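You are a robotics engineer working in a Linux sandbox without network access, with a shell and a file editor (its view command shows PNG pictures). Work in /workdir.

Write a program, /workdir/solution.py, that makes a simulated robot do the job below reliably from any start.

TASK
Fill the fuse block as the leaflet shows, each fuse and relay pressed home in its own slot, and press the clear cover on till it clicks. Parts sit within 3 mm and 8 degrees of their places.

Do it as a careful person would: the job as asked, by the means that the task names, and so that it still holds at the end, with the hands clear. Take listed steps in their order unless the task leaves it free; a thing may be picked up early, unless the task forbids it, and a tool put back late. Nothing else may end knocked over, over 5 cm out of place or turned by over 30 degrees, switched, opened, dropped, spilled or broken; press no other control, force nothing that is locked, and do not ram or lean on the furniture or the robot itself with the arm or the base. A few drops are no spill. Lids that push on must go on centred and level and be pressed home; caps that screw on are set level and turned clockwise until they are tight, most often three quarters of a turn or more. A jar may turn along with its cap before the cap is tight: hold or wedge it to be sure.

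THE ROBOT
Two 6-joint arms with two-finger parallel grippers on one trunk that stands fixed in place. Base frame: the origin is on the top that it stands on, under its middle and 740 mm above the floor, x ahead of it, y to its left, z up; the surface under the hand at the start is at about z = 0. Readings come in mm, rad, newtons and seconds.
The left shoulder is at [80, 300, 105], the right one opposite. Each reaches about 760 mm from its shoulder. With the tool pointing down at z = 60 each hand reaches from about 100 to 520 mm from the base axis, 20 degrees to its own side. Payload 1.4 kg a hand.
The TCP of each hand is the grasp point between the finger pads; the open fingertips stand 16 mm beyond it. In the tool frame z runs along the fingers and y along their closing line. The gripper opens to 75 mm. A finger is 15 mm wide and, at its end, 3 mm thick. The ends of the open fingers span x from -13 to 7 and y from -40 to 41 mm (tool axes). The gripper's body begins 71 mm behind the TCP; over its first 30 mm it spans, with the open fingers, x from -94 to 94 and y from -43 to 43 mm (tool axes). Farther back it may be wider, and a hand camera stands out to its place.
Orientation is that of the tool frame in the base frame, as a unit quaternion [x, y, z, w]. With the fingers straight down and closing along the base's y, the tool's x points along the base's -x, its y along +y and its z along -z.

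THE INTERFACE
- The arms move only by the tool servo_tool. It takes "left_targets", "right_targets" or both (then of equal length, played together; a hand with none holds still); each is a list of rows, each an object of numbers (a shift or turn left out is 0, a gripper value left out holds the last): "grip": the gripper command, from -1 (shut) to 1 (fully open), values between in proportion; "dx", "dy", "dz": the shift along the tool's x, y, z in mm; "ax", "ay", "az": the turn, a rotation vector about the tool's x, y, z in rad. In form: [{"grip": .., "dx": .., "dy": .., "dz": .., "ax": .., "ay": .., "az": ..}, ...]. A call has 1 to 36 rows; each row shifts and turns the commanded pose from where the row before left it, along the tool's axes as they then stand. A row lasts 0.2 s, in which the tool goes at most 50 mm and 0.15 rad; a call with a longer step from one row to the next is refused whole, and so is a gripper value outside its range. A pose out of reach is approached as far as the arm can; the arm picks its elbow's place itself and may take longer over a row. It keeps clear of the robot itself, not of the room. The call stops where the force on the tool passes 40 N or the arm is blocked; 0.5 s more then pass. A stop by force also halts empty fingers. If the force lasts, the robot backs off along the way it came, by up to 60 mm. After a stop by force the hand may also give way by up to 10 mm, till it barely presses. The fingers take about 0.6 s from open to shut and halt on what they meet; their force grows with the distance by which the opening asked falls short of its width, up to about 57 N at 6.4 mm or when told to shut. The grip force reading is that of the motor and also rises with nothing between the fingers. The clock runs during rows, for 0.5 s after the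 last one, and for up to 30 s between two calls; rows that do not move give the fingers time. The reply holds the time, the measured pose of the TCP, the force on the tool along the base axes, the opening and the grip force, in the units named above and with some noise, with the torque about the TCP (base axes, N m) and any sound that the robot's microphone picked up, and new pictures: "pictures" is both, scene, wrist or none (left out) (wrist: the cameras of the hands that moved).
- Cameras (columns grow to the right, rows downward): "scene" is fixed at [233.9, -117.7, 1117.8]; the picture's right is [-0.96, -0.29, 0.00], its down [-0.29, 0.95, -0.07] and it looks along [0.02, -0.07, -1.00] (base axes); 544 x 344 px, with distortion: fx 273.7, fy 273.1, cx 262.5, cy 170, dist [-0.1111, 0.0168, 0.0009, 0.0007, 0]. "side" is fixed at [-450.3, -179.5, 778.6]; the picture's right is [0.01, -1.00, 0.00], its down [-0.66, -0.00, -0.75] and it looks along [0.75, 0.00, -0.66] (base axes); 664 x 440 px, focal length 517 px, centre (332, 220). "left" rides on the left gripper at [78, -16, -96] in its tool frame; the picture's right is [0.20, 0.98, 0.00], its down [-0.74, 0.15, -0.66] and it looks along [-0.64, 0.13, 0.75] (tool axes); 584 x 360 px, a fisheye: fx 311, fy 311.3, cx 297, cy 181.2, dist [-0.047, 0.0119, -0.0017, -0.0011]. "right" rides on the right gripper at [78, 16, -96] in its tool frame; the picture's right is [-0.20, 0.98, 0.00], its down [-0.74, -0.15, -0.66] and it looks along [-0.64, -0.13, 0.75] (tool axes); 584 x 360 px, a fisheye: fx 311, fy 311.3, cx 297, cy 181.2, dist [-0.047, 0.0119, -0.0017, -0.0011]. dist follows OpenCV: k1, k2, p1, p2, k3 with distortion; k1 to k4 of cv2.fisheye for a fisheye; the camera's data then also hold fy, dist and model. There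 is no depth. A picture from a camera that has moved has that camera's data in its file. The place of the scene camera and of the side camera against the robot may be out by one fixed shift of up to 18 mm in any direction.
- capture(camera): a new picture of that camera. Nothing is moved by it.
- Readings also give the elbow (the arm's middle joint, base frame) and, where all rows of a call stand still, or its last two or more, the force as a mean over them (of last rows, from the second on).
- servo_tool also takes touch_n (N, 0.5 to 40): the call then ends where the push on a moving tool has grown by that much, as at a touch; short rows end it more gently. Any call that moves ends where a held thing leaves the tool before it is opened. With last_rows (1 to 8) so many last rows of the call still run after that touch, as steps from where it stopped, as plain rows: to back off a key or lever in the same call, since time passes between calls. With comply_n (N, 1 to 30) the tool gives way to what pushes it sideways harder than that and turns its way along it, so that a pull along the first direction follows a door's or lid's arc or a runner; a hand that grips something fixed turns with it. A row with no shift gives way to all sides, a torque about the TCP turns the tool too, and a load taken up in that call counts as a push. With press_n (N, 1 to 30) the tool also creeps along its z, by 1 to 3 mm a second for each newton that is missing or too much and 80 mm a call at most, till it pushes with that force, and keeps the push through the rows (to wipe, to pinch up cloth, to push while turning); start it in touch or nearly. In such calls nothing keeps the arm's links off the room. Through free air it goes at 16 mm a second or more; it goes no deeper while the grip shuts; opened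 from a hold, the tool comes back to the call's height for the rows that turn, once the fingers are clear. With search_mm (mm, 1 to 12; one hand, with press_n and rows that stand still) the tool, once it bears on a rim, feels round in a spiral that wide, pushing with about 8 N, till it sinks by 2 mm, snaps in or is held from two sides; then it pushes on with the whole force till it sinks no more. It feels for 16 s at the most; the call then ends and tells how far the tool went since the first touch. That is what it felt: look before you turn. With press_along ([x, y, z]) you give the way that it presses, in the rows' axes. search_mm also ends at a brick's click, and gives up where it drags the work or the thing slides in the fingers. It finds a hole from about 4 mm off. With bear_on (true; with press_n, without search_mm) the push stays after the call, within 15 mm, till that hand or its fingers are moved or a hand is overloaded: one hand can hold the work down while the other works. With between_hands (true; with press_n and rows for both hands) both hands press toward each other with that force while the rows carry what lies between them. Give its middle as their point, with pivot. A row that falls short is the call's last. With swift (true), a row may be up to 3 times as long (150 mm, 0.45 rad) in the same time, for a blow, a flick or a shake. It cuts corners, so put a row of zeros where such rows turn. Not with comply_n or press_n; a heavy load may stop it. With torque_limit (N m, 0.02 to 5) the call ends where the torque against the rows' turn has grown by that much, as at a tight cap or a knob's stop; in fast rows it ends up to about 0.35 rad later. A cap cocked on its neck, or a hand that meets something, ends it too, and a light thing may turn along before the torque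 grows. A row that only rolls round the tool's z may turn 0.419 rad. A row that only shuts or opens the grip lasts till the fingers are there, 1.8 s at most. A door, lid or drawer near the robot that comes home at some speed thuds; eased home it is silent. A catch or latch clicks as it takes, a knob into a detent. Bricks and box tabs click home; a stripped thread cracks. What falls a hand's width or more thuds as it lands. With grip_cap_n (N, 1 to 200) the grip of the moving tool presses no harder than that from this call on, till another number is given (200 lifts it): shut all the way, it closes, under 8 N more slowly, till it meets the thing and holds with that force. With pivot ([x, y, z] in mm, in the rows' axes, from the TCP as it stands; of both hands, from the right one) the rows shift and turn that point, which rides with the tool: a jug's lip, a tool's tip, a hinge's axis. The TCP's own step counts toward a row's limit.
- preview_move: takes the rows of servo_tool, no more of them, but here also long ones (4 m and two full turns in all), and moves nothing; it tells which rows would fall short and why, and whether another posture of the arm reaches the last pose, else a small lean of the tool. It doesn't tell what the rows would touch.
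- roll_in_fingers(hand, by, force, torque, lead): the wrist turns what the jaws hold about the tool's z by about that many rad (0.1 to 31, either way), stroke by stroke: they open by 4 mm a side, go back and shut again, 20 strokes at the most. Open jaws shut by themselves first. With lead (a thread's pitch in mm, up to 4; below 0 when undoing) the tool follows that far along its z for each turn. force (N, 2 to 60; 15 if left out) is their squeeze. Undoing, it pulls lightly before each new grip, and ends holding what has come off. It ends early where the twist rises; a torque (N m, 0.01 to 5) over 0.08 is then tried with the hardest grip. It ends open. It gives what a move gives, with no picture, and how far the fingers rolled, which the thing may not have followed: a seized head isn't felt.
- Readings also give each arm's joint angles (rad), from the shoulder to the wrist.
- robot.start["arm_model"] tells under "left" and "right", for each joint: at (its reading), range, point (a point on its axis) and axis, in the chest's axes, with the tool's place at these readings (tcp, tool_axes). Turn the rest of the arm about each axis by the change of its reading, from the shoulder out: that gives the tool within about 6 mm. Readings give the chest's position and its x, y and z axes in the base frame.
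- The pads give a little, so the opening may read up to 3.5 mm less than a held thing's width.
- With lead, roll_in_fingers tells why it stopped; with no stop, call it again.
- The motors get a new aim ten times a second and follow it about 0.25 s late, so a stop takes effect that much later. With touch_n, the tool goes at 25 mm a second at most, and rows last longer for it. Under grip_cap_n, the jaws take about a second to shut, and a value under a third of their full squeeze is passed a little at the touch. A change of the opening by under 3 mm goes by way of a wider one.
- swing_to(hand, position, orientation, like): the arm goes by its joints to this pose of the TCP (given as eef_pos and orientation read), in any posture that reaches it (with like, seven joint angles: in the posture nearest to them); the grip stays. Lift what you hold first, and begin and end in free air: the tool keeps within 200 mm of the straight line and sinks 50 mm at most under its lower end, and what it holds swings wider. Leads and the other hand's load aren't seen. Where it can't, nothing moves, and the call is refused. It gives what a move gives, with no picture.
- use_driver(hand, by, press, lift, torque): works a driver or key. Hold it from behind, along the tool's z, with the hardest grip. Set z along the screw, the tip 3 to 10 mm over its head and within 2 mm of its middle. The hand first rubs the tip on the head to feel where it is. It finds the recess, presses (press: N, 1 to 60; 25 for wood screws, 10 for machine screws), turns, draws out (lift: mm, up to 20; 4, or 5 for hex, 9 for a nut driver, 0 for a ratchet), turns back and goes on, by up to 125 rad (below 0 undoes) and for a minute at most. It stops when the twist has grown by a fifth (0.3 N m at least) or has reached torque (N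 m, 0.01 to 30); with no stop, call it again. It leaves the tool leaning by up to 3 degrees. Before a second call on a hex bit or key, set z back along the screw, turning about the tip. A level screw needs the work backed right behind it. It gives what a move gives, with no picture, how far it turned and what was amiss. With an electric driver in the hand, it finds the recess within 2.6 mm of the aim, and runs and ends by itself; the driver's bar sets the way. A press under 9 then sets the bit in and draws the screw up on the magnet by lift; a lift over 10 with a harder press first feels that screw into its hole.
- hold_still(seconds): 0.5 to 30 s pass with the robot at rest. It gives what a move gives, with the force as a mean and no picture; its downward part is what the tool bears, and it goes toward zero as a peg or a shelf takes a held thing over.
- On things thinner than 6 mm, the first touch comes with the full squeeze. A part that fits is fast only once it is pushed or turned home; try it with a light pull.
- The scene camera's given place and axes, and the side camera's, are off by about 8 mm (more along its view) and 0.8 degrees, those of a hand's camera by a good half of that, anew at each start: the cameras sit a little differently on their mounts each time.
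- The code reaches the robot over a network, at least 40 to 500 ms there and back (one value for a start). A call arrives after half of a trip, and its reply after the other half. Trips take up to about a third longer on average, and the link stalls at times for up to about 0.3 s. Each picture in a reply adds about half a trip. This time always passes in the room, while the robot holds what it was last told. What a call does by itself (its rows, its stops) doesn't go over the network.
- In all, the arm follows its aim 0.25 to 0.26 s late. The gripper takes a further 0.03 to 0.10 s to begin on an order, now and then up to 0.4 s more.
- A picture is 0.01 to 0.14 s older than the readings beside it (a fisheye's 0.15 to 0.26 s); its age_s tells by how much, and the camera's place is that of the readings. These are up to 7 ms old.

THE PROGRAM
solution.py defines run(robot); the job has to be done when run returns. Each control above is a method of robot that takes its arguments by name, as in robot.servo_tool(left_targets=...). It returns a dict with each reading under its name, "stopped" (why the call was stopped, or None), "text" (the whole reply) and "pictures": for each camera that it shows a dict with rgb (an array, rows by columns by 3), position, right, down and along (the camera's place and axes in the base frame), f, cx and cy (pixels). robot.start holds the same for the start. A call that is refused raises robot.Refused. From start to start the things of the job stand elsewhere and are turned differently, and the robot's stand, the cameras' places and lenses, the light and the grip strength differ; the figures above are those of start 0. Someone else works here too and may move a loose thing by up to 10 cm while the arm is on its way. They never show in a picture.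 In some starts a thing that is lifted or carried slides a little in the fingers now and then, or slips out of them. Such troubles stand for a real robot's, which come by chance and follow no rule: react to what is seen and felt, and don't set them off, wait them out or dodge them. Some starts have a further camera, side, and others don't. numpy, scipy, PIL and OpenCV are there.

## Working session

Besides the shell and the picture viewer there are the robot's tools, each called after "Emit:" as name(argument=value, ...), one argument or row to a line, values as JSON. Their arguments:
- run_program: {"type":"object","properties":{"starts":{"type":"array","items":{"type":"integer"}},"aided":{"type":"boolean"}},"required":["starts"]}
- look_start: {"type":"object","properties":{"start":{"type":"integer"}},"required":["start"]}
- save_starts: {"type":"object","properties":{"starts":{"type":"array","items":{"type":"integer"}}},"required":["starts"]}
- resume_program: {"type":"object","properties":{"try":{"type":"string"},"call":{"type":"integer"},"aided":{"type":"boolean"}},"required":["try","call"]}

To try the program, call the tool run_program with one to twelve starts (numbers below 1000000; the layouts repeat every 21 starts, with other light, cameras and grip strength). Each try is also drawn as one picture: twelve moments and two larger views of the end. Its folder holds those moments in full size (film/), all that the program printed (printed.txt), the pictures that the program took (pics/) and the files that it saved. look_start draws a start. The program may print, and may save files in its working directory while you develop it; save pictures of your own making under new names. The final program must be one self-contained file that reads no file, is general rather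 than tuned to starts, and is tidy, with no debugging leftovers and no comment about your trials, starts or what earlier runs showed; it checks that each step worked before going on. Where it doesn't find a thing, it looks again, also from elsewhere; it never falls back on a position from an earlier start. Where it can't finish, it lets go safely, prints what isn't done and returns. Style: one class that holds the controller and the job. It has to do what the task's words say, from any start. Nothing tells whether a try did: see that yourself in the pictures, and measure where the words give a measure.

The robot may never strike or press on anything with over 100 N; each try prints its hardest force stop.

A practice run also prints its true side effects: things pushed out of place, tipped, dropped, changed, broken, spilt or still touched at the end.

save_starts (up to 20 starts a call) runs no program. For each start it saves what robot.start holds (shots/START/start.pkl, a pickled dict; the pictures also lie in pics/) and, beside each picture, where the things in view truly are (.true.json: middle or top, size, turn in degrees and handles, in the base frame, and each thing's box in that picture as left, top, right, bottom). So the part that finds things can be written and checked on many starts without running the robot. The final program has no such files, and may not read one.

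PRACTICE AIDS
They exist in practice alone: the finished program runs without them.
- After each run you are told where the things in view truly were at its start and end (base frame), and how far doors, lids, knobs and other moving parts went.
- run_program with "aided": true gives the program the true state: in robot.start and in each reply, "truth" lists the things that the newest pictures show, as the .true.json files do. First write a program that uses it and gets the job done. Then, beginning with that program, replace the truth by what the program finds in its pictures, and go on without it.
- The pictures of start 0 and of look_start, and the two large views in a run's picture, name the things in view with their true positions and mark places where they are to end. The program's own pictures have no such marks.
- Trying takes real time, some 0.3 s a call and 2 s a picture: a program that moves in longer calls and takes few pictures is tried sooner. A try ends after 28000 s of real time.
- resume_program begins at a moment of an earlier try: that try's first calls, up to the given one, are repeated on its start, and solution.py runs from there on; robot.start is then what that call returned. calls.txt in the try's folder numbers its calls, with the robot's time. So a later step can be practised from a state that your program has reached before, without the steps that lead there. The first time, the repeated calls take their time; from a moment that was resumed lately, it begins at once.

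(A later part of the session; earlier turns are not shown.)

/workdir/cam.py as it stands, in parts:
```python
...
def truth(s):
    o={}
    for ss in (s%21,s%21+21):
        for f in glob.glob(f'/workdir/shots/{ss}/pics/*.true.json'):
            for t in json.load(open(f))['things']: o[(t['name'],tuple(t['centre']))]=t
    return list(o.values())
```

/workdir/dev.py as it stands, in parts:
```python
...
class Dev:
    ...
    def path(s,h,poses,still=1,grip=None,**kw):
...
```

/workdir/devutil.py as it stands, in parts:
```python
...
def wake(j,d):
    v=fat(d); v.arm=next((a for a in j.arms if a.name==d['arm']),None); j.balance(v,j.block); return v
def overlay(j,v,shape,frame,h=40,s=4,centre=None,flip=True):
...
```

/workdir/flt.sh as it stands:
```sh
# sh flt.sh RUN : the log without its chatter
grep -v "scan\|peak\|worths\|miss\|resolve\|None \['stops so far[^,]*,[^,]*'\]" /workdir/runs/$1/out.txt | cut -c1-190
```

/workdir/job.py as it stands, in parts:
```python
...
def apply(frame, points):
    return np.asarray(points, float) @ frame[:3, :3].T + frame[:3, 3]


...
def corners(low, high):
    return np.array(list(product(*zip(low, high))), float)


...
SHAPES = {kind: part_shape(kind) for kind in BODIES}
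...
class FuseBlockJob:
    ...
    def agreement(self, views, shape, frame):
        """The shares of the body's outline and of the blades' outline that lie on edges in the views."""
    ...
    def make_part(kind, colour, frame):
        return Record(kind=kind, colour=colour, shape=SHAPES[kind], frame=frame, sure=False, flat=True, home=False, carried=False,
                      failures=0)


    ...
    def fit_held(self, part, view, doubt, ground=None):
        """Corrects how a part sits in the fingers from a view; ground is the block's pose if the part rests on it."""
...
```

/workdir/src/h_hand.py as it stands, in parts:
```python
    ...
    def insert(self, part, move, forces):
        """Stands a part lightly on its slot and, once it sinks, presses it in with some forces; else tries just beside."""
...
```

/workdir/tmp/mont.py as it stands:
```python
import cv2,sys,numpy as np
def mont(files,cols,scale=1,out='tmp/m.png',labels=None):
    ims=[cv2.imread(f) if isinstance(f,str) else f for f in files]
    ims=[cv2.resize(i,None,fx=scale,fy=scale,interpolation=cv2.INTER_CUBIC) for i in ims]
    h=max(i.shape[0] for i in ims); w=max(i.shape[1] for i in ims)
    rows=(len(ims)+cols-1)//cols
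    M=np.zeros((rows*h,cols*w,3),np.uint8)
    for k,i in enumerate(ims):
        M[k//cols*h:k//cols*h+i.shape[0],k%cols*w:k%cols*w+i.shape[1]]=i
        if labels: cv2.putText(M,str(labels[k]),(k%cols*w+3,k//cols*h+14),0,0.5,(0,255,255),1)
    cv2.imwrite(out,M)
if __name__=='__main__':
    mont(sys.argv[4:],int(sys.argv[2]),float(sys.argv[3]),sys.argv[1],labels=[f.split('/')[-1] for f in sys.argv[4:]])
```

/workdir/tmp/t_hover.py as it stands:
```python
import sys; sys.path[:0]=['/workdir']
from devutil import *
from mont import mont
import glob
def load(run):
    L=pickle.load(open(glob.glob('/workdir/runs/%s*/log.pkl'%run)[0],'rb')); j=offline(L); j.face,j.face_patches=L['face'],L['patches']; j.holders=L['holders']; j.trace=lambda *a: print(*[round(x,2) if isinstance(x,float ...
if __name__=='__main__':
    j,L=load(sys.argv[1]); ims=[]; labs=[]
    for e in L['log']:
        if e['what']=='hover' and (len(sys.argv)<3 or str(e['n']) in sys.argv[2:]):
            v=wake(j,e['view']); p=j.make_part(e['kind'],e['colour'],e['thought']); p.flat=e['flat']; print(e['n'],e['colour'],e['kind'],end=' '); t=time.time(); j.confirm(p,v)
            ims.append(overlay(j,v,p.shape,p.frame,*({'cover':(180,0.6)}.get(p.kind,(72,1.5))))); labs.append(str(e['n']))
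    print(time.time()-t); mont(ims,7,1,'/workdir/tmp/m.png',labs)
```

View /workdir/tmp/m.png

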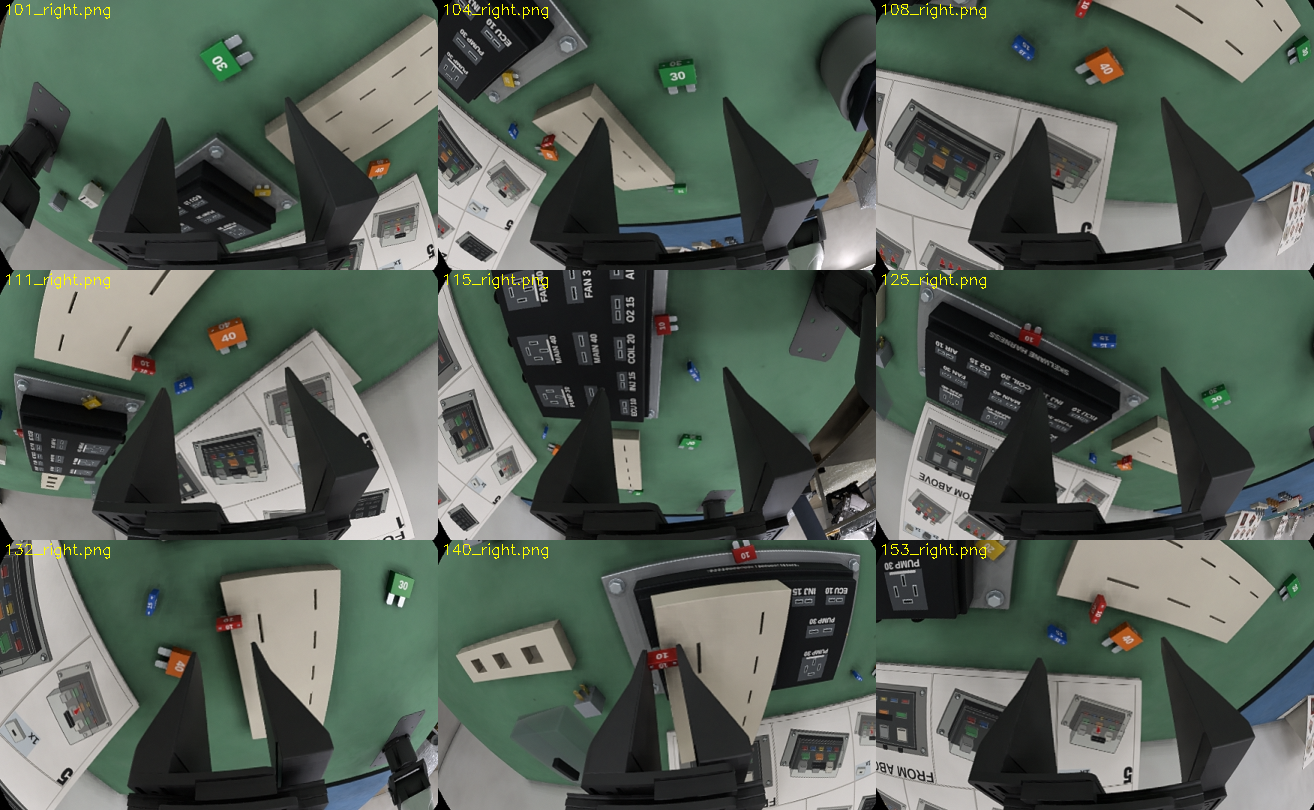

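```bash
cd /workdir; sh flt.sh 039_start35 | grep -v "held\|note\|T-me\|closed\|press" | cut -c1-170 | sed -n 1,110p
```

```text
start 23:00:54
SURVEY 24 70
   parts rw[428, -21] rg[285, -153] rg[0, 26]? rg[-135, -396]? mg[-375, 137]/90 mg[7, -149]/90 mo[-434, -51]/90 sr[-273, -115] sr[-205, -135] sb[-228, 118] sb[-44, -127] 
MOVE n 113 t 299 blue small at [-228.  118.  -31.] left  x 0 0 open 33.10 33.10 HOME [-35. -41.   0.]
      confirm 0.92 0.85 0.11 0.00 [-0.07  0.43 -0.11 -0.03  0.01  0.6 ]
      ! 130 331  ['heard: snap'] w 18.10
   HOME 336
MOVE n 134 t 336 yellow small at [-64. 115. -31.] left  x 0 0 open 33.10 33.10 HOME [  0. -41.   0.]
      confirm 0.84 0.92 0.08 0.00 [-0.3   0.11 -0.07 -0.04  0.    0.42]
      ! 149 363  ['heard: snap'] w 17.80
   HOME 368
MOVE n 153 t 368 red small at [-273. -115.  -31.] left  x 0 0 open 33.10 33.10 HOME [-70. -41.   0.]
      confirm 0.87 0.81 0.18 0.00 [-0.61 -0.01 -0.11 -0.04  0.02 -0.08]
      ! 167 394  ['heard: snap'] w 18.00
   HOME 400
MOVE n 171 t 400 blue small at [ -44. -127.  -31.] left  x 0 0 open 33.10 33.10 HOME [ 35. -41.   0.]
      confirm 0.92 0.74 0.11 0.00 [ 1.21  0.16 -0.09  0.03 -0.02 -1.15]
      ! 187 432  ['heard: snap'] w 17.80
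   HOME 437
MOVE n 191 t 437 red small at [-205. -135.  -31.] left  x 0 0 open 33.10 33.10 HOME [ 70. -41.   0.]
      confirm 0.77 0.79 0.33 0.00 [ 0.07 -0.35 -0.11  0.04 -0.   -0.46]
      ! 205 465  ['heard: snap'] w 17.70
   HOME 471
MOVE n 209 t 471 orange maxi at [-434.  -51.  -40.] left  x 5 5 open 43.20 43.20 to [11. 31.  4.]
      confirm 0.85 0.76 0.75 0.00 [ 0.17  0.31 -0.45 -0.05  0.08 -0.01]
MOVE n 221 t 506 orange maxi at [ 0. 33.  4.] left  x 35 55 open 43.20 43.20 HOME [ -0. -10.   0.]
      confirm 0.95 0.86 0.90 0.00 [-1.22  0.12 -0.59 -0.01  0.43  0.01]
      ! 237 543  ["left hand out of reach, approached as far as the arm can: row 5 (row 5: the arm would meet the robot's body; short by 11.0 mm and 0.035 rad)"] w 28.20
      ! 242 550  ["left hand out of reach, approached as far as the arm can: row 3 (row 3: the arm would meet the robot's body; short by 5.0 mm and 0.0 rad)"] w 42.60
      ! 249 562  ['heard: snap'] w 0.10
   HOME 565
MOVE n 251 t 565 green maxi at [-375.  137.  -40.] left  z 25 25 open 35.60 35.60 to [-11.  33.   4.]
      confirm 0.78 0.70 0.91 0.12 [ 0.13 -0.42 -0.17 -0.02 -0.22 -0.08]
MOVE n 266 t 596 green maxi at [ 0. 34.  4.] left  x 40 50 open 43.20 43.20 HOME [-58. -10.   0.]
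      confirm 0.82 0.71 0.91 0.00 [-0.48 -0.13 -0.91 -0.01 -3.47  0.  ]
      ! 282 628  ["left hand out of reach, approached as far as the arm can: row 2 (row 2: the arm would meet the robot's body; short by 10.0 mm and 0.035 rad)"] w 27.90
      ! 296 650  ["left hand out of reach, approached as far as the arm can: row 2 (row 2: the arm would meet the robot's body; short by 8.0 mm and 0.035 rad)"] w 27.90
      ! 308 669  ['heard: snap'] w 0.30
   HOME 671
MOVE n 310 t 671 green maxi at [   7. -149.  -40.] left  x 35 55 open 43.20 43.20 HOME [ 58. -10.   0.]
      confirm 0.87 0.78 0.89 0.00 [-1.24  0.1   1.19 -0.01  0.42 -0.  ]
      ! 315 681  ["left hand out of reach, approached as far as the arm can: row 2 (row 2: the arm would meet the robot's body; short by 7.0 mm and 0.017 rad)"] w 43.40
RECOVER 315 the arm was stopped on its way w 43.40 False
FIND AGAIN 316 green maxi
   parts rw[428, -21] rg[285, -153] rg[0, 26]? rg[-135, -396]? mg[6, -148]/90 cb[297, 228]
MOVE n 323 t 701 green maxi at [   6. -148.  -40.] left  x 35 55 open 43.20 43.20 HOME [ 58. -10.   0.]
      confirm 0.86 0.86 0.91 0.00 [-0.98  0.14  2.22  0.01  0.31  0.  ]
      ! 328 713  ["left hand out of reach, approached as far as the arm can: row 2 (row 2: the arm would meet the robot's body; short by 4.0 mm and 0.017 rad)"] w 43.50
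RECOVER 328 the arm was stopped on its way w 43.50 False
FIND AGAIN 329 green maxi
   parts rw[428, -21] rg[285, -153] rg[0, 26]? rg[-135, -396]? mg[7, -149]/90 cb[297, 228]
MOVE n 337 t 734 green maxi at [   7. -149.  -40.] left  x 35 55 open 43.20 43.20 HOME [ 58. -10.   0.]
      confirm 0.88 0.82 0.91 0.00 [-1.11  0.16  1.05 -0.01  0.02 -0.  ]
      ! 342 747  ["left hand out of reach, approached as far as the arm can: row 2 (row 2: the arm would meet the robot's body; short by 5.0 mm and 0.017 rad)"] w 43.60
RECOVER 342 the arm was stopped on its way w 43.60 False
FIND AGAIN 343 green maxi
   parts rw[428, -21] rg[285, -153] rg[0, 26]? rg[-135, -396]? mg[8, -148]/90 cb[297, 228]
MOVE n 350 t 768 green maxi at [   8. -148.  -40.] left  x 35 55 open 34.20 43.20 HOME [ 58. -10.   0.]
      confirm 0.87 0.80 0.93 0.00 [-0.91  0.17  0.21  0.   -0.46  0.  ]
      ! 367 805  ["left hand out of reach, approached as far as the arm can: row 4 (row 4: the arm would meet the robot's body; short by 6.0 mm and 0.017 rad)"] w 27.90
      ! 379 822  ['heard: snap'] w 0.30
   HOME 826
MOVE n 381 t 826 grey relay at [ 285. -153.  -19.] left  y 0 0 open 42.00 42.00 HOME [ 0. 35.  0.]
      confirm 0.97 0.74 0.20 0.00 [ 0.47  0.25 -0.38  0.11  0.09  0.07]
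      ! 434 926  ['heard: snap'] w 26.90
   HOME 930
MOVE n 437 t 930 white relay at [428. -21. -19.] left  y 20 20 open 42.00 42.00 HOME [-58.  35.   0.]
      confirm 0.97 0.89 0.63 0.00 [ 1.09  0.56 -0.33 -0.07  0.03  0.01]
      ! 457 972  ['heard: snap'] w 27.00
   HOME 976
FIND AGAIN 460 grey relay
   parts rg[0, 26]? rg[-135, -396]? cb[297, 228]
FIND AGAIN 461 grey relay
   parts rg[0, 26]? rg[-135, -396]? cb[297, 228]
FIND AGAIN 462 grey relay
   parts rg[0, 26]? rg[-135, -396]? cb[297, 228]
FIND AGAIN 463 grey relay
   parts rg[0, 26]? rg[-135, -396]? cb[297, 228]
FIND AGAIN 464 grey relay
   parts rg[0, 26]? rg[-135, -396]? cb[297, 228]
FIND AGAIN 465 grey relay
   parts rg[0, 26]? rg[-135, -396]? cb[297, 228]
FIND AGAIN 466 grey relay
   parts rg[0, 26]? rg[-135, -396]? cb[297, 228]
FIND AGAIN 467 grey relay
   parts rg[0, 26]? rg[-135, -396]? cb[297, 228]
FIND AGAIN 468 grey relay
   parts rg[0, 26]? rg[-135, -396]? cb[297, 228]
FIND AGAIN 469 grey relay
   parts rg[0, 26]? rg[-135, -396]? cb[297, 228]
FIND AGAIN 470 grey relay
   parts rg[0, 26]? rg[-135, -396]? cb[297, 228]
FIND AGAIN 471 grey relay
   parts rg[0, 26]? rg[-135, -396]? cb[297, 228]
END 1097 473 cpu 186 23:23:35
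```

```bash
cd /workdir; grep -n "relay\|peak" runs/039_start35/out.txt | cut -c1-170 | sed -n 1,50p; python3 -c "
import sys; sys.path.insert(0,'.')
from cam import truth
for t in truth(35): print(t['name'],t['centre'],t['yaw'],t['tilt'])"
```

```text
11:      peak 0.87 [436.5 -16.5 -31. ]
12:      peak 0.82 [ 280.5 -151.5  -31. ]
13:      peak 0.82 [ 49.5 133.5 -20. ]
14:      peak 0.57 [-4.5 31.5  6. ]
15:      peak 0.49 [-124.5 -298.5    6. ]
16:      peak 0.47 [ 67.5 169.5 -40. ]
17:      peak 0.44 [-157.5 -298.5    6. ]
18:      peak 0.42 [-421.5  -40.5  -40. ]
19:      peak 0.37 [-388.5  124.5  -40. ]
20:      peak 0.30 [ 25.5 -73.5 -31. ]
21:      peak 0.27 [103.5  13.5 -20. ]
22:      peak 0.23 [ 43.5 103.5 -20. ]
25:      resolve relay white True [0.96 0.5  0.95 0.58 0.89 0.   0.24 0.  ] True
29:      resolve relay grey True [ 0.83  0.28  0.92  0.65  0.69 -0.27  0.59  0.  ] True
33:      resolve relay grey True [ 0.58  0.26  0.29 -2.28  0.64 -0.11  0.09  0.  ] False
35:      resolve relay grey True [ 0.19 -0.07 -0.34 -3.19  0.33  0.    0.04  0.  ] False
37:      resolve relay grey True [-0.2  -0.28 -0.29 34.58  0.11 -0.11  0.02  0.  ] False
39:      resolve relay grey True [ 0.23  0.19  0.18  2.1   0.39 -0.83  0.05  0.  ] False
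41:      resolve relay grey True [-0.11 -0.2   0.18 -4.82  0.18 -0.11  0.04  0.  ] False
45:      resolve relay grey True [-0.29 -0.33  0.33 63.41  0.03 -0.25  0.07  0.  ] False
47:      resolve relay grey True [-0.28 -0.33  0.31 66.5   0.03 -0.13  0.03  0.  ] False
49:      resolve relay grey True [-0.24 -0.25  0.98 64.37  0.07 -0.16  0.03  0.  ] False
51:      resolve relay grey True [ -0.2   -0.33  -0.81 -56.05   0.08   0.     0.09   0.  ] False
53:      resolve relay grey True [ -0.21  -0.34  -0.72 -44.81   0.06   0.     0.11   0.  ] False
54:      peak 0.85 [-373.5  130.5  -40. ]
55:      peak 0.83 [  10.5 -139.5  -40. ]
56:      peak 0.30 [-337.5  109.5    6. ]
63:      peak 0.87 [-430.5  -49.5  -40. ]
64:      peak 0.41 [-205.5 -136.5  -40. ]
65:      peak 0.33 [-271.5 -109.5  -40. ]
66:      peak 0.26 [-388.5  -46.5    6. ]
71:      peak 0.89 [-274.5 -118.5  -31. ]
72:      peak 0.86 [-202.5 -139.5  -31. ]
73:      peak 0.28 [-238.5 -166.5    6. ]
74:      peak 0.25 [-247.5 -115.5  -20. ]
75:      peak 0.25 [-214.5 -118.5  -40. ]
76:      peak 0.23 [-223.5 -139.5  -40. ]
77:      peak 0.23 [-196.5 -106.5    6. ]
78:      peak 0.19 [-181.5 -163.5    6. ]
85:      peak 0.89 [-226.5  121.5  -31. ]
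86:      peak 0.86 [ -43.5 -130.5  -31. ]
87:      peak 0.31 [-565.5 -202.5    6. ]
88:      peak 0.31 [-178.5   88.5    6. ]
89:      peak 0.27 [-220.5   94.5  -20. ]
90:      peak 0.27 [  -7.5 -139.5    6. ]
91:      peak 0.22 [-202.5   79.5    6. ]
97:      peak 0.91 [-64.5 115.5 -31. ]
98:      peak 0.21 [-61.5  94.5 -20. ]
281:MOVE n 381 t 826 grey relay at [ 285. -153.  -19.] left  y 0 0 open 42.00 42.00 HOME [ 0. 35.  0.]
314:MOVE n 437 t 930 white relay at [428. -21. -19.] left  y 20 20 open 42.00 42.00 HOME [-58.  35.   0.]
red small fuse [197.0, 552.0, 10.0] 154.0 0
blue small fuse [184.0, 324.0, 10.0] -174.0 0
yellow small fuse [425.0, 344.0, 10.0] 104.0 0
blue small fuse [429.0, 507.0, 10.0] -42.0 0
red small fuse [176.0, 483.0, 10.0] -166.0 0
green maxi fuse [164.0, 279.0, 5.0] -13.0 90
orange maxi fuse [264.0, 708.0, 5.0] -147.0 90
green maxi fuse [444.0, 659.0, 5.0] 44.0 90
white cube relay [287.0, -148.0, 19.0] -40.0 0
grey cube relay [157.0, -3.0, 19.0] 69.0 0
grey cube relay [440.0, 231.0, 19.0] -130.0 0
clear fuse cover [537.0, -16.0, 33.0] -65.0 0
leaflet [625.0, 361.0, 133.0] -89.0 0
fuse holder [305.0, 550.0, 9.0] -90.0 0
relay holder [265.0, 10.0, 9.0] -90.0 0
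```

View /workdir/runs/039_start35/film.png

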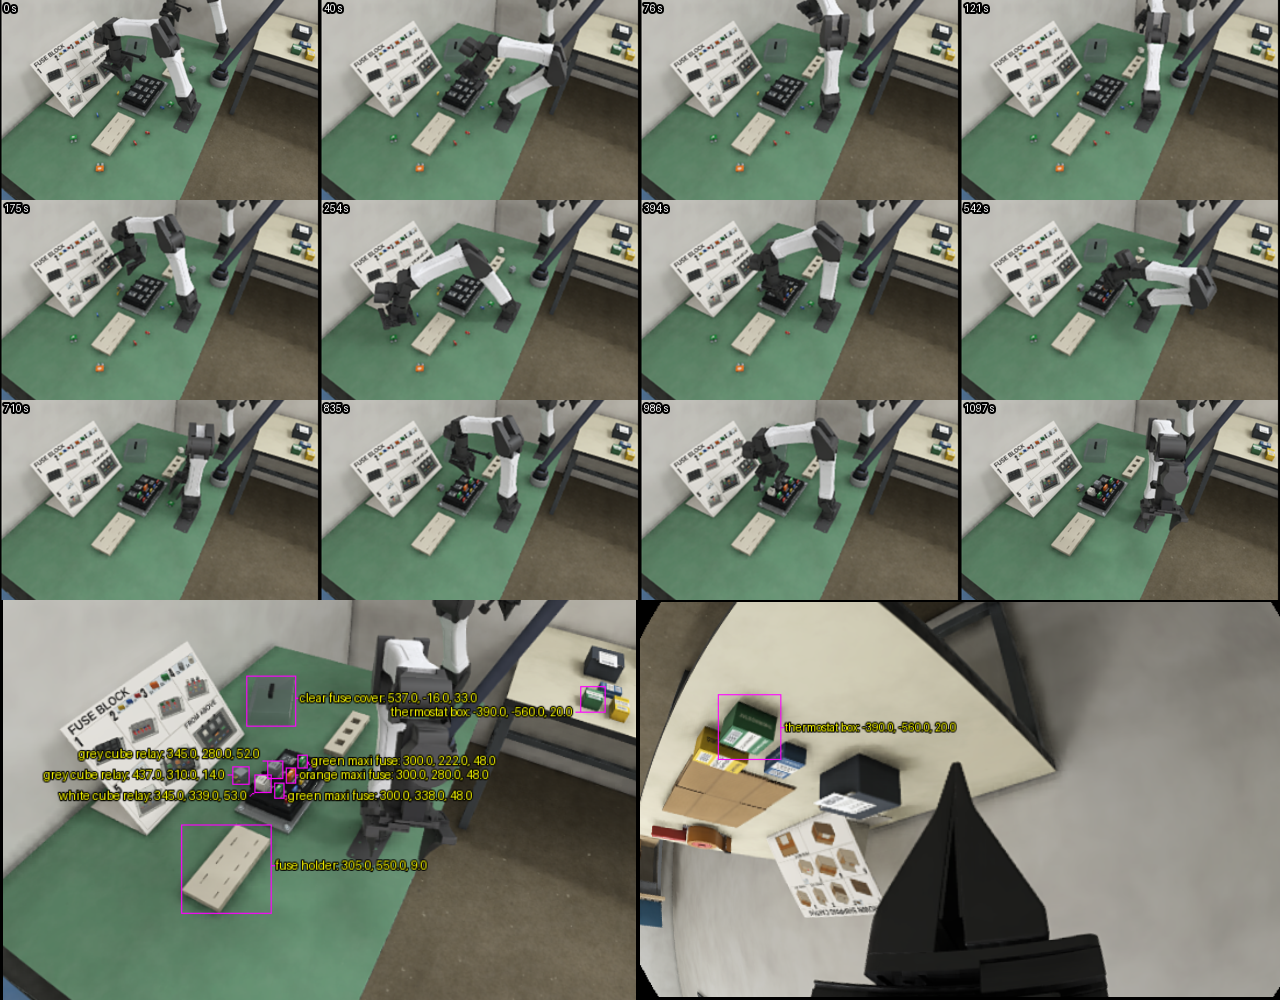

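```bash
cd /workdir; cat > tmp/pecks.sh <<'E'
# sh tmp/pecks.sh RUN : per insertion, the number of pecks
for d in /workdir/runs/$1_*; do echo "$(basename $d): $(awk '/^MOVE/{if(k!="")printf "%s:%d ",k,n; k=""; n=0; if($0~/HOME|SLOT/){k=substr($6,1,1) substr($7,1,1); for(i=1;i<=NF;i++) if($i=="open" && $(i-1)>25) k=k "/"}} /^      note/{c=gsub(/[0-9]\.[0-9]*/,"&",$0); split($0,a,"]"); m=gsub(/\./,".",a[1]); if(m==6)n++} END{printf "%s:%d",k,n}' $d/out.txt)"; done
E
sh tmp/pecks.sh 039; sed -n 281,313p runs/039_start35/out.txt | cut -c1-170
```

```text
039_start21: rs:1 bs:1 ys/:1 bs:1 rs:1 gm:0 gm:1 om/:1 gm/:1 wr:1 gr/:1 gr:2 bc:1
039_start23: rs:1 bs:1 ys/:2 bs:8 bs/:2 rs/:1 gm/:1 om/:1 gm/:1 gr:2 gr:1 wr:1 bc:1
039_start26: rs/:1 rs:1 bs:1 ys:1 bs/:1 rs/:1 gm/:2 om/:1 gm/:1 gr:5 gr:1 wr:1 bc:1
039_start33: rs:0 rs:0 rs:4 bs:0 bs:1 ys/:3 :0
039_start35: bs:1 ys:1 rs:1 bs:1 rs:1 om/:1 gm/:3 gm/:0 gm/:0 gm/:0 gm/:1 gr:5 wr:1
039_start40: rs:1 bs:1 ys:1 bs:1 rs:1 gm/:0 gm/:1 om/:1 gm/:1 gr:2 gr:1 wr:3 gm:1 bc:1
MOVE n 381 t 826 grey relay at [ 285. -153.  -19.] left  y 0 0 open 42.00 42.00 HOME [ 0. 35.  0.]
      confirm 0.97 0.74 0.20 0.00 [ 0.47  0.25 -0.38  0.11  0.09  0.07]
       T-me [-4.9  1.8  0.2] yaw 69.0 tilt 0 (me 0)
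      miss [ 1.44 -0.62  0.27]
      miss [ 0.06 -0.03 -0.94]
      closed 26.90 [ 0.08  0.1  -0.41]
      held False 11 moved [-0.65  0.13  1.23] [-0.17 -2.51 -0.15] [0.71 0.34] w 26.90 T-me [-5.6 -0.7  1.9] yaw -90.0 tilt 0 (me 2)
      miss [-0.32  0.32 -1.82]
      miss [-1.64 -0.07 -0.37]
      note [ 0.    0.    0.52 -0.96 -1.98  6.  ] False T-me [-5.9 -1.2  2. ] yaw -90.0 tilt 2 (me 0)
      press 12 False None [-1.   0.1 12.4]
      note [ 0.47  0.09 -1.91  6.  ] False T-me [-5.9 -1.7  2.5] yaw -90.0 tilt 2 (me 0)
      miss [ 0.77 -0.5   0.41]
      note [ 0.    2.2  -1.69  1.33 -1.68  6.  ] False T-me [-5.6 -0.6  1.9] yaw -90.0 tilt 2 (me 0)
      press 12 False None [ 1.1  1.  13.9]
      note [-0.97  3.58 -1.9   6.  ] False T-me [-5.1 -0.7  2.4] yaw -90.0 tilt 2 (me 0)
      miss [ 0.24  0.62 -0.49]
      note [ 0.   -2.2  -0.03 -0.31 -1.6   6.  ] False T-me [-5.7 -0.8  2.1] yaw -90.0 tilt 2 (me 0)
      press 12 False None [-0.3 -0.2 12.8]
      note [ 0.16 -0.63 -1.67  6.  ] False T-me [-6.1 -1.   2.4] yaw -90.0 tilt 2 (me 0)
      miss [0.85 1.54 0.3 ]
      miss [-0.71 -0.34  0.06]
      note [ 2.2   0.    0.6  -0.77 -1.07  5.  ] False T-me [-5.6 -0.8  1.3] yaw -90.0 tilt 1 (me 0)
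      press 12 False None [ 0.1  0.8 14.3]
      note [ 2.88 -0.7  -1.76  5.  ] False T-me [-5.2 -1.1  2. ] yaw -90.0 tilt 1 (me 0)
      miss [-0.45 -0.24 -0.76]
      note [-2.2   0.    0.97 -0.16 -3.12  6.  ] False T-me [-5.8 -1.3  1.2] yaw -91.0 tilt 1 (me 0)
      press 12 False None [-1.4 -1.1  9.4]
      note [-1.31 -0.18 -6.77  6.  ] False T-me [-5.8 -1.3  2.2] yaw -91.0 tilt 1 (me 0)
      press 20 False None [ 1.  -0.1 17. ]
      ! 434 926  ['heard: snap'] w 26.90
      press 28 True None [ 0.8 -1.6 21.6]
   HOME 930
```

```bash
cd /workdir; grep -n "resolve.*blue\|parts" runs/039_start33/out.txt | cut -c1-150 | sed -n 1,30p; grep -h "check\|FIND AGAIN\|SURVEY" runs/039_start40/out.txt | cut -c1-100 | tr '\n' ';' | tr -s ' '
```

```text
74:      resolve small blue True [ 0.87  0.29  0.92 -0.34  0.76 -0.09  0.21  0.38] True
77:      resolve small blue True [ 0.86  0.26  0.91  0.86  0.72 -0.19  0.2   0.69] True
82:   parts rw[94, -131] rg[225, -175] rg[204, 72]/90 mg[-424, -40]/90 mg[-190, -127]/90 mo[-247, 97]/90 sr[5, -74]/90 sr[-202, 40] sb[-177, 97] sb[-4
98:   parts rw[94, -131] rg[225, -175] rg[204, 72]/90 mg[-424, -40]/90 mg[-190, -127]/90 mo[-247, 97]/90 sr[5, -74]/90 sr[-198, 53] sb[-177, 97] sb[-4
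115:   parts rw[94, -131] rg[225, -175] rg[204, 72]/90 mg[-424, -40]/90 mg[-190, -127]/90 mo[-247, 97]/90 sr[5, -74]/90 sr[-192, 66] sb[-177, 97] sb[-
156:      resolve small blue True [  0.1   -0.02  -0.2  -11.12   0.19   0.64   0.11   0.53] False
158:      resolve small blue True [  0.11  -0.02  -0.2  -15.13   0.18   0.77   0.19   0.4 ] False
169:   parts rw[94, -131] rg[225, -175] rg[204, 72]/90 mg[-424, -40]/90 mg[-190, -127]/90 mo[-247, 97]/90 sr[5, -74]/90 sb[-47, -108] sy[-113, 19]/90 
192:   parts rw[94, -131] rg[225, -175] rg[204, 72]/90 mg[-424, -40]/90 mg[-190, -127]/90 mo[-247, 97]/90 sr[5, -74]/90 sy[-112, 19]/90 sb[-560, 106]?
205:   parts rw[94, -131] rg[225, -175] rg[204, 72]/90 mg[-424, -40]/90 mg[-190, -127]/90 mo[-247, 97]/90 sr[5, -74]/90 sy[-112, 20]/90 sb[-560, 106]?
218:   parts rw[94, -131] rg[225, -175] rg[204, 72]/90 mg[-424, -40]/90 mg[-190, -127]/90 mo[-247, 97]/90 sr[5, -74]/90 sy[-112, 19]/90 sb[-560, 106]?
231:   parts rw[94, -131] rg[225, -175] rg[204, 72]/90 mg[-424, -40]/90 mg[-190, -127]/90 mo[-247, 97]/90 sr[5, -74]/90 sy[-113, 19]/90 sb[-560, 106]?
245:   parts rw[94, -131] rg[225, -175] rg[204, 72]/90 mg[-424, -40]/90 mg[-190, -127]/90 mo[-247, 97]/90 sr[5, -74]/90 sy[-118, 8]/90 sb[-560, 106]? 
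260:      resolve small blue True [-0.22 -0.34  0.09 78.59  0.14 -0.69  0.03  0.23] False
262:      resolve small blue True [-0.3  -0.4  -0.18 93.74  0.06 -0.76  0.01  0.34] False
271:      resolve small blue True [-0.36 -0.43 -0.32 39.78  0.01 -0.71  0.02  0.23] False
273:      resolve small blue True [-0.36 -0.45 -0.55 39.85  0.   -0.81  0.01  0.36] False
275:      resolve small blue True [ 0.38  0.12  0.16 12.98  0.51 -0.17  0.22  0.86] False
278:      resolve small blue True [ 1.06  0.5   0.64 -0.8   0.58  0.82  0.87  0.64] True
279:   parts rw[94, -131] rg[225, -175] rg[204, 72]/90 mg[-424, -40]/90 mg[-190, -127]/90 mo[-247, 97]/90 sr[5, -74]/90 sy[0, 32]/90 sb[-559, 263]? sb
291:      resolve small blue True [0.94 0.4  0.9  0.3  0.53 0.8  0.77 0.41] True
292:   parts rw[94, -131] rg[225, -175] rg[204, 72]/90 mg[-424, -40]/90 mg[-190, -127]/90 mo[-247, 97]/90 sr[5, -74]/90 sy[0, 32]/90 sb[-559, 263]? sb
304:      resolve small blue True [1.21 0.58 0.87 0.77 0.76 0.78 0.92 0.35] True
305:   parts rw[94, -131] rg[225, -175] rg[204, 72]/90 mg[-424, -40]/90 mg[-190, -127]/90 mo[-247, 97]/90 sr[5, -74]/90 sy[0, 32]/90 sb[-559, 263]? sb
317:      resolve small blue True [1.16 0.5  0.82 2.28 0.8  0.8  0.86 0.32] True
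318:   parts rw[94, -131] rg[225, -175] rg[204, 72]/90 mg[-424, -40]/90 mg[-190, -127]/90 mo[-247, 97]/90 sr[5, -74]/90 sy[0, 32]/90 sb[-559, 263]? sb
327:      resolve small blue True [-0.32 -0.46 -1.   41.64  0.01 -0.69  0.02  0.5 ] False
329:      resolve small blue True [-0.31 -0.33 -0.23 80.55  0.05 -0.81  0.01  0.33] False
332:   parts rw[94, -131] rg[225, -175] rg[204, 72]/90 mg[-424, -40]/90 mg[-190, -127]/90 mo[-247, 97]/90 sr[5, -74]/90 sy[0, 32]/90 sb[-556, 191]? sb
341:      resolve small blue True [-0.33 -0.46 -1.   49.24  0.01 -0.69  0.02  0.43] False
SURVEY 28 85;FIND AGAIN 208 green maxi;FIND AGAIN 372 grey relay;FIND AGAIN 391 grey relay; check 0.67 1.00; check 0.85 1.00; check 0.61 1.00; check 0.79 1.00; check 0.79 1.00; check 0.39 1.00; check 0.56 1.00; check 0.10 1.00; check 0.94 0.00; check 0.85 1.00; check 0.96 1.00;SURVEY 459 1095; check 0.70 1.00; check 0.61 1.00; check 0.18 1.00; check 0.76 1.00; check 0.73 0.00; check 0.21 1.00; check 0.51 1.00; check 0.43 1.00; check 1.00 1.00; check 0.92 1.00; check 0.77 1.00;
```

```bash
cd /workdir; for s in 21 23 26 35 40; do awk '/^MOVE/{k=$7; if(k=="relay")printf "\n%s ",FILENAME} k=="relay"&&/^      (note|held)/{gsub(/ +/," "); sub(/yaw.*/,""); sub(/moved.*w /,""); printf "\n   %s",$0}' runs/039_start$s/out.txt; done | cut -c1-120 | grep -v "^$" | head -70; grep -h " check" runs/039_start*/out.txt | awk '{printf "%s/%s ",$2,$3; if(NR%11==0)print ""}'
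```

```text
runs/039_start21/out.txt 
    held False 17 26.90 T-me [-0.7 0.6 1.4] 
    note [ 0. 0. -0.11 0.88 -2.55 19. ] False T-me [-0.4 0.3 1.5] 
    note [-0.13 0.88 -6.22 19. ] False T-me [-0.1 0.1 1. ] 
runs/039_start21/out.txt 
    held False 10 26.90 T-me [1.9 1.3 0.2] 
    note [ 0. 0. -0.76 -0.13 -2.27 4. ] False T-me [1.4 1.2 0.6] 
    note [-0.85 -0.11 -5.78 4. ] False T-me [1.6 1.4 1.3] 
runs/039_start21/out.txt 
    held False 8 27.10 T-me [-0. 1.4 2.7] 
    note [ 0. 0. 0.53 -1.31 -1.48 12. ] False T-me [-0.6 1.3 2.5] 
    note [ 0.6 -1.28 -1.54 12. ] False T-me [-0.6 1. 3. ] 
    note [ 0. 2.2 -0.33 -0.14 -2.57 8. ] False T-me [-0.6 1.2 2.5] 
    note [ 0.19 1.63 -7.06 10. ] False T-me [-0.3 1.1 3.3] 
runs/039_start23/out.txt 
    held False 14 27.40 T-me [11.9 1.6 2.6] 
    note [ 0. 0. 0.53 0.64 -1.74 7. ] False T-me [12.5 1.8 1.9] 
    note [ 0.81 0.9 -1.75 8. ] False T-me [12.5 1.3 2.5] 
    note [ 0. 2.2 -0.42 -0.91 -1.84 7. ] False T-me [11.9 1.7 2.2] 
    note [-1.73 0.02 -7.18 7. ] False T-me [11.9 1.7 2.6] 
runs/039_start23/out.txt 
    held False 9 27.20 T-me [10.8 2.2 1.5] 
    note [ 0. 0. 0.73 0.38 -1.76 11. ] False T-me [11.5 2.4 1.2] 
    note [ 0.03 0.98 -6.18 11. ] False T-me [10.2 2.8 1.9] 
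runs/039_start23/out.txt 
    held False 14 27.20 T-me [11.1 3.1 1.8] 
    note [ 0. 0. -0.05 0.84 -2.56 16. ] False T-me [11. 2.9 2.4] 
    note [-0.07 0.83 -6.6 16. ] False T-me [10.9 3.1 2.6] 
runs/039_start26/out.txt 
    held False 12 27.20 T-me [10.5 0.7 1.5] 
    note [ 0. 0. -0.14 -0.55 -1.01 6. ] False T-me [10. 1.2 1.3] 
    note [-0.05 -0.35 -1.17 6. ] False T-me [11.2 1. 1.9] 
    note [ 0. 2.2 0.06 0.13 -1.1 6. ] False T-me [10.3 1.2 1.3] 
    note [ 0.17 2.42 -1.31 6. ] False T-me [10.7 1.4 1.9] 
    note [ 0. -2.2 0.47 0.06 -1.01 6. ] False T-me [10.7 0.7 1.3] 
    note [ 0.52 -1.82 -1.17 6. ] False T-me [10.8 0.6 1.9] 
    note [ 2.2 0. -0.62 0.19 -1.11 6. ] False T-me [10.6 1.1 1.3] 
    note [ 1.68 0.23 -1.25 5. ] False T-me [10.7 1.1 1.8] 
    note [-2.2 0. 0.03 0. -2.85 6. ] False T-me [10.9 1.3 2. ] 
    note [-2.19 -0.01 -6.84 6. ] False T-me [10.9 0.8 1.9] 
runs/039_start26/out.txt 
    held False 10 27.10 T-me [9. 2.1 2.2] 
    note [ 0. 0. 0.69 0.43 -2.15 11. ] False T-me [8.8 1.9 1.7] 
    note [ 0.14 0.91 -6.66 11. ] False T-me [9.6 2.1 2.5] 
runs/039_start26/out.txt 
    held False 6 26.70 T-me [10.2 0.3 2.3] 
    note [ 0. 0. -0.54 0.91 -1.24 6. ] False T-me [10.4 1.1 2.2] 
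    note [-1.51 -0.3 -6.13 4. ] False T-me [10.7 1.1 2.3] 
runs/039_start35/out.txt 
    held False 11 26.90 T-me [-5.6 -0.7 1.9] 
    note [ 0. 0. 0.52 -0.96 -1.98 6. ] False T-me [-5.9 -1.2 2. ] 
    note [ 0.47 0.09 -1.91 6. ] False T-me [-5.9 -1.7 2.5] 
    note [ 0. 2.2 -1.69 1.33 -1.68 6. ] False T-me [-5.6 -0.6 1.9] 
    note [-0.97 3.58 -1.9 6. ] False T-me [-5.1 -0.7 2.4] 
    note [ 0. -2.2 -0.03 -0.31 -1.6 6. ] False T-me [-5.7 -0.8 2.1] 
    note [ 0.16 -0.63 -1.67 6. ] False T-me [-6.1 -1. 2.4] 
    note [ 2.2 0. 0.6 -0.77 -1.07 5. ] False T-me [-5.6 -0.8 1.3] 
    note [ 2.88 -0.7 -1.76 5. ] False T-me [-5.2 -1.1 2. ] 
    note [-2.2 0. 0.97 -0.16 -3.12 6. ] False T-me [-5.8 -1.3 1.2] 
    note [-1.31 -0.18 -6.77 6. ] False T-me [-5.8 -1.3 2.2] 
runs/039_start35/out.txt 
    held False 10 27.00 T-me [-5.2 0.9 0.4] 
    note [ 0. 0. -0.74 0.15 -2.04 4. ] False T-me [-5.6 1. 0.5] 
    note [-0.76 0.15 -5.56 4. ] False T-me [-5.2 1.3 1.3] 
runs/039_start40/out.txt 
    held False 8 27.10 T-me [13.8 -1.4 1.7] 
    note [ 0. 0. -0.65 -0.46 -1.51 9. ] False T-me [13.4 -1.1 2.1] 
    note [-0.72 -0.36 -1.53 9. ] False T-me [13.1 -0.6 2.5] 
    note [ 0. 2.2 1.55 1.05 -1.58 8. ] False T-me [12.8 -0.7 2.1] 
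    note [ 0.21 1.35 -6.81 8. ] False T-me [12.3 -0.5 2.3] 
0.58/1.00 0.67/1.00 0.55/1.00 0.82/1.00 0.79/1.00 0.36/1.00 0.57/1.00 0.43/1.00 1.00/1.00 0.98/1.00 0.82/0.00 
0.67/1.00 0.45/1.00 0.42/1.00 0.79/1.00 0.64/1.00 0.40/1.00 0.52/1.00 0.43/1.00 1.00/1.00 0.87/1.00 0.82/1.00 
0.70/1.00 0.61/1.00 0.42/1.00 0.67/1.00 0.70/1.00 0.37/1.00 0.51/1.00 0.42/1.00 1.00/1.00 1.00/1.00 0.99/1.00 
0.67/1.00 0.85/1.00 0.61/1.00 0.79/1.00 0.79/1.00 0.39/1.00 0.56/1.00 0.10/1.00 0.94/0.00 0.85/1.00 0.96/1.00 
0.70/1.00 0.61/1.00 0.18/1.00 0.76/1.00 0.73/0.00 0.21/1.00 0.51/1.00 0.43/1.00 1.00/1.00 0.92/1.00 0.77/1.00 
```

```bash
cd /workdir; cat tmp/t_held.py; cat > tmp/t_bias.py <<'E'
import sys,re,glob,numpy as np
rows={}
for f in sorted(sum((glob.glob('/workdir/runs/%s_*/out.txt'%r) for r in sys.argv[1:]),[])):
    kind=None
    for l in open(f):
        if l.startswith('MOVE'):
            w=l.split(); kind=w[6]+('/' if int(w[w.index('open')-1])>25 else ''); first=True
        m=re.search(r'T-me \[(.*?)\]',l)
        if not m: continue
        v=np.array(m[1].split(),float)
        if l.startswith('       T-me'): rows.setdefault((kind,'hover'),[]).append(v[2])
        elif 'held' in l:
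            mv=np.array(re.search(r'moved \[(.*?)\]',l)[1].split(),float)
            rows.setdefault((kind,'held'+l.split()[1]),[]).append([v[2],mv[0],mv[2]])
for k,v in sorted(rows.items()): v=np.array(v); print(k,len(v),np.median(v,0).round(2),v.std(0).round(2))
E
python3 tmp/t_bias.py 039
```

```text
from t_hover import *
j,L=load(sys.argv[1]); ims=[]; labs=[]
for e in L['log']:
    if e['what']=='held' and (len(sys.argv)<3 or str(e['n']) in sys.argv[2:]):
        v=wake(j,e['view']); p=j.make_part(e['kind'],e['colour'],e['frame']); S=p.shape; p.hold=e['hold0']; f=e['tool']@p.hold; h=apply(f,S.corners)[:,2]
        p.foot=S.corners[h<h.min()+1].mean(0,keepdims=True)
        j.fit_held(p,v,2 if e['ground'] is not None else 0.5,e['ground'])
        print(e['n'],e['colour'],e['kind'],e['ground'] is not None,'old',apply(e['hold'],S.middle)-apply(e['hold0'],S.middle),'new',apply(p.hold,S.middle)-apply(e['hold0'],S.middle),turn_vector(p.hold[:3,:3]@e['hold0'][:3,:3].T)/DEG,np.array(j.agreement([v],S,e['tool']@p.hold)))
        ims.append(overlay(j,v,S,e['tool']@p.hold,*({'cover':(180,0.6)}.get(p.kind,(72,1.5))))); labs.append(str(e['n']))
mont(ims,7,1,'/workdir/tmp/m.png',labs)
('cover', 'heldFalse') 4 [ 0.85 -0.15 -0.02] [0.63 0.27 0.5 ]
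('cover', 'hover') 4 0.4 0.63
('maxi', 'heldFalse') 2 [ 0.25 -0.46 -0.42] [0.15 0.18 0.24]
('maxi', 'heldTrue') 2 [-1.75  1.27 -1.83] [0.05 0.38 0.07]
('maxi', 'hover') 13 0.7 0.49
('maxi/', 'heldFalse') 14 [-0.4  -0.2   0.26] [0.95 0.31 0.48]
('maxi/', 'heldTrue') 12 [ 1.   -0.76 -0.58] [0.18 0.95 0.61]
('maxi/', 'hover') 21 0.7 0.19
('relay', 'heldFalse') 13 [ 1.8  -0.76  0.62] [0.58 0.49 1.11]
('relay', 'hover') 15 0.2 0.16
('relay/', 'heldFalse') 1 [ 0.2 -0.2  0.3] [0. 0. 0.]
('relay/', 'hover') 2 0.6 0.7
('small', 'heldFalse') 24 [-0.3  -0.26 -0.57] [0.79 0.3  0.78]
('small', 'heldTrue') 32 [ 0.    0.08 -0.14] [0.41 0.42 0.6 ]
('small', 'hover') 57 0.5 9.88
('small/', 'heldFalse') 8 [-0.05 -0.08  0.06] [0.25 0.23 0.18]
('small/', 'heldTrue') 7 [ 0.9  -1.01 -0.33] [0.24 0.61 0.43]
('small/', 'hover') 11 0.5 12.73
```

```bash
cd /workdir/tmp; cat t_hover.py | head -20; cat > t_rel.py <<'E'
from t_hover import *
ims=[]; labs=[]
for run in ('039_start21','039_start23','039_start26','039_start35'):
    j,L=load(run)
    for e in L['log']:
        if e['what']=='held' and e['kind']=='relay':
            v=wake(j,e['view']); S=SHAPES['relay']
            ims.append(overlay(j,v,S,e['frame'],64,2.5)); labs.append(run[-2:]+' '+str(e['n']))
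mont(ims[:8],4,1,'/workdir/tmp/m.png',labs)
E
python3 t_rel.py
```

```text
import sys; sys.path[:0]=['/workdir']
from devutil import *
from mont import mont
import glob
def load(run):
    L=pickle.load(open(glob.glob('/workdir/runs/%s*/log.pkl'%run)[0],'rb')); j=offline(L); j.face,j.face_patches=L['face'],L['patches']; j.holders=L['holders']; j.trace=lambda *a: print(*[round(x,2) if isinstance(x,float) else x for x in a]); return j,L
if __name__=='__main__':
    j,L=load(sys.argv[1]); ims=[]; labs=[]
    for e in L['log']:
        if e['what']=='hover' and (len(sys.argv)<3 or str(e['n']) in sys.argv[2:]):
            v=wake(j,e['view']); p=j.make_part(e['kind'],e['colour'],e['thought']); p.flat=e['flat']; print(e['n'],e['colour'],e['kind'],end=' '); t=time.time(); j.confirm(p,v)
            ims.append(overlay(j,v,p.shape,p.frame,*({'cover':(180,0.6)}.get(p.kind,(72,1.5))))); labs.append(str(e['n']))
    print(time.time()-t); mont(ims,7,1,'/workdir/tmp/m.png',labs)
```

View /workdir/tmp/m.png

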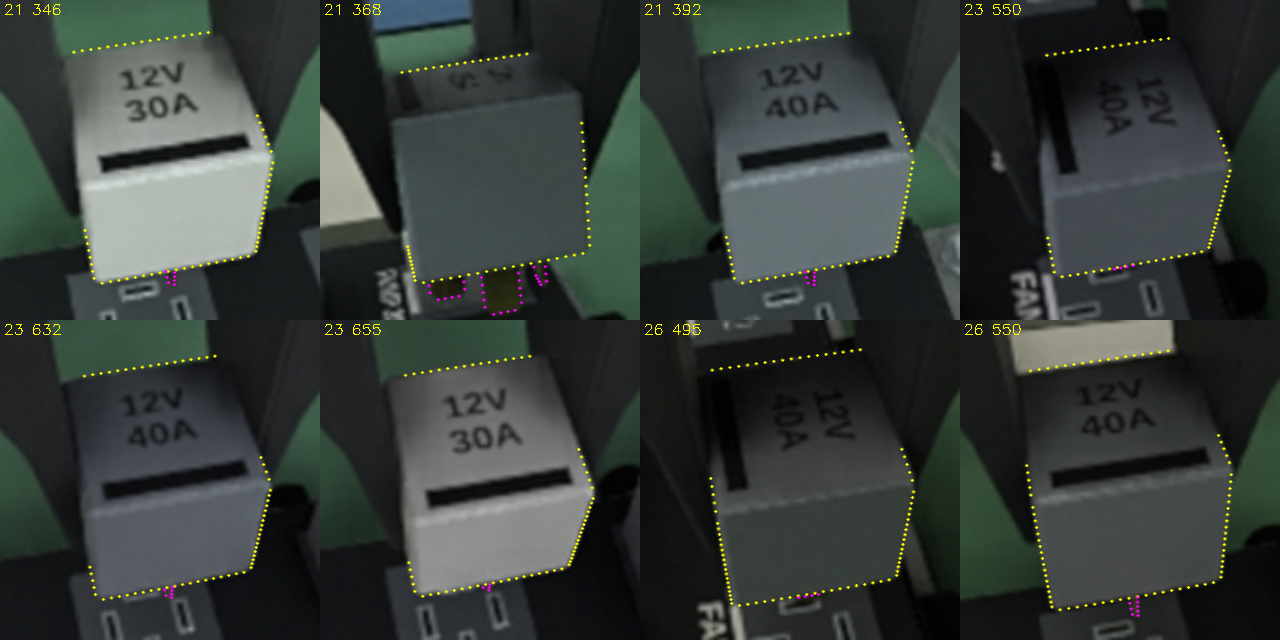

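```bash
cd /workdir/tmp; cat > t_rel2.py <<'E'
from t_hover import *
import job
base={k:SHAPES[k].points.copy() for k in SHAPES}
res={}
for run in ('039_start21','039_start23','039_start26','039_start35','039_start40'):
    j,L=load(run); j.trace=lambda *a:None
    for e in L['log']:
        if e['what']=='held' and e['ground'] is None and e['kind']=='relay':
            v=wake(j,e['view']); k=e['kind']; S=SHAPES[k]; out=[]
            t=[t for t in e['truth'] if t['name'].startswith(e['colour']) and 'cube' in t['name']]; t=max(t,key=lambda t:t['centre'][2])
            for d in (0,0.2,0.35,0.5):
                S.points=base[k]-d*S.faces.sum(1)*S.on_body[:,None]
                p=j.make_part(k,e['colour'],e['frame']); p.hold=e['hold0']; j.fit_held(p,v,0.5)
                f=e['tool']@p.hold; c=apply(f,(S.corners.min(0)+S.corners.max(0))/2)
                out.append([t['centre'][2]-c[2],*(apply(p.hold,S.middle)-apply(e['hold0'],S.middle))[::2],j.agreement([v],S,f)[0]])
            print(run[-2:],e['n'],np.array(out).T.ravel())
            res.setdefault(k,[]).append(out)
for k in res: print(k,np.median(res[k],0),np.std(res[k],0))
E
python3 t_rel2.py
```

```text
21 346 [ 1.38  7.96  7.96  7.96 -0.52  0.86  0.86  0.86  0.44  7.02  7.02  7.02  0.81  0.2   0.2   0.2 ]
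21 368 [ 0.17  0.76  0.76  0.76 -0.2  -0.2  -0.2  -0.2   0.3   0.97  0.97  0.97  0.71  0.2   0.2   0.2 ]
21 392 [ 2.73  1.48  1.48  1.48 -0.84  0.03  0.03  0.03 -0.14 -1.4  -1.4  -1.4   0.89  0.2   0.2   0.2 ]
23 550 [ 2.55  1.69  1.69  1.69 -0.91  0.11  0.11  0.11  0.92  0.06  0.06  0.06  0.74  0.2   0.2   0.2 ]
23 632 [ 1.51 -1.2  -1.2  -1.2  -0.6  -0.05 -0.05 -0.05 -0.3  -3.   -3.   -3.    0.84  0.2   0.2   0.2 ]
23 655 [ 1.79  4.    4.    4.   -0.9  -0.1  -0.1  -0.1  -1.32  0.96  0.96  0.96  0.85  0.2   0.2   0.2 ]
26 495 [ 1.48  0.52  0.52  0.52 -1.44 -0.33 -0.33 -0.33  1.06  0.09  0.09  0.09  0.63  0.2   0.2   0.2 ]
26 550 [ 2.21  0.61  0.61  0.61 -0.76 -0.23 -0.23 -0.23 -0.35 -2.   -2.   -2.    0.85  0.2   0.2   0.2 ]
26 573 [ 2.31  1.6   1.6   1.6  -0.24 -0.14 -0.14 -0.14  0.16 -0.56 -0.56 -0.56  0.91  0.2   0.2   0.2 ]
35 391 [ 1.9  -0.38 -0.38 -0.38 -0.65 -0.59 -0.59 -0.59  1.23 -1.04 -1.04 -1.04  0.71  0.2   0.2   0.2 ]
35 447 [0.82 0.38 0.38 0.38 0.32 1.63 1.63 1.63 2.45 1.54 1.54 1.54 0.91 0.2  0.2  0.2 ]
40 339 [ 1.66 -0.02 -0.02 -0.02 -0.22  0.5   0.5   0.5   1.18 -0.5  -0.5  -0.5   0.88  0.2   0.2   0.2 ]
40 406 [ 1.47 -2.15 -2.15 -2.15 -1.16  0.28  0.28  0.28  3.28 -0.36 -0.36 -0.36  0.59  0.2   0.2   0.2 ]
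40 428 [ 2.16  0.42  0.42  0.42 -1.02 -0.28 -0.28 -0.28  0.62 -1.13 -1.13 -1.13  0.88  0.2   0.2   0.2 ]
relay [[ 1.73 -0.7   0.53  0.85]
 [ 0.57 -0.07 -0.43  0.2 ]
 [ 0.57 -0.07 -0.43  0.2 ]
 [ 0.57 -0.07 -0.43  0.2 ]] [[0.66 0.44 1.13 0.1 ]
 [2.35 0.55 2.26 0.  ]
 [2.35 0.55 2.26 0.  ]
 [2.35 0.55 2.26 0.  ]]
```

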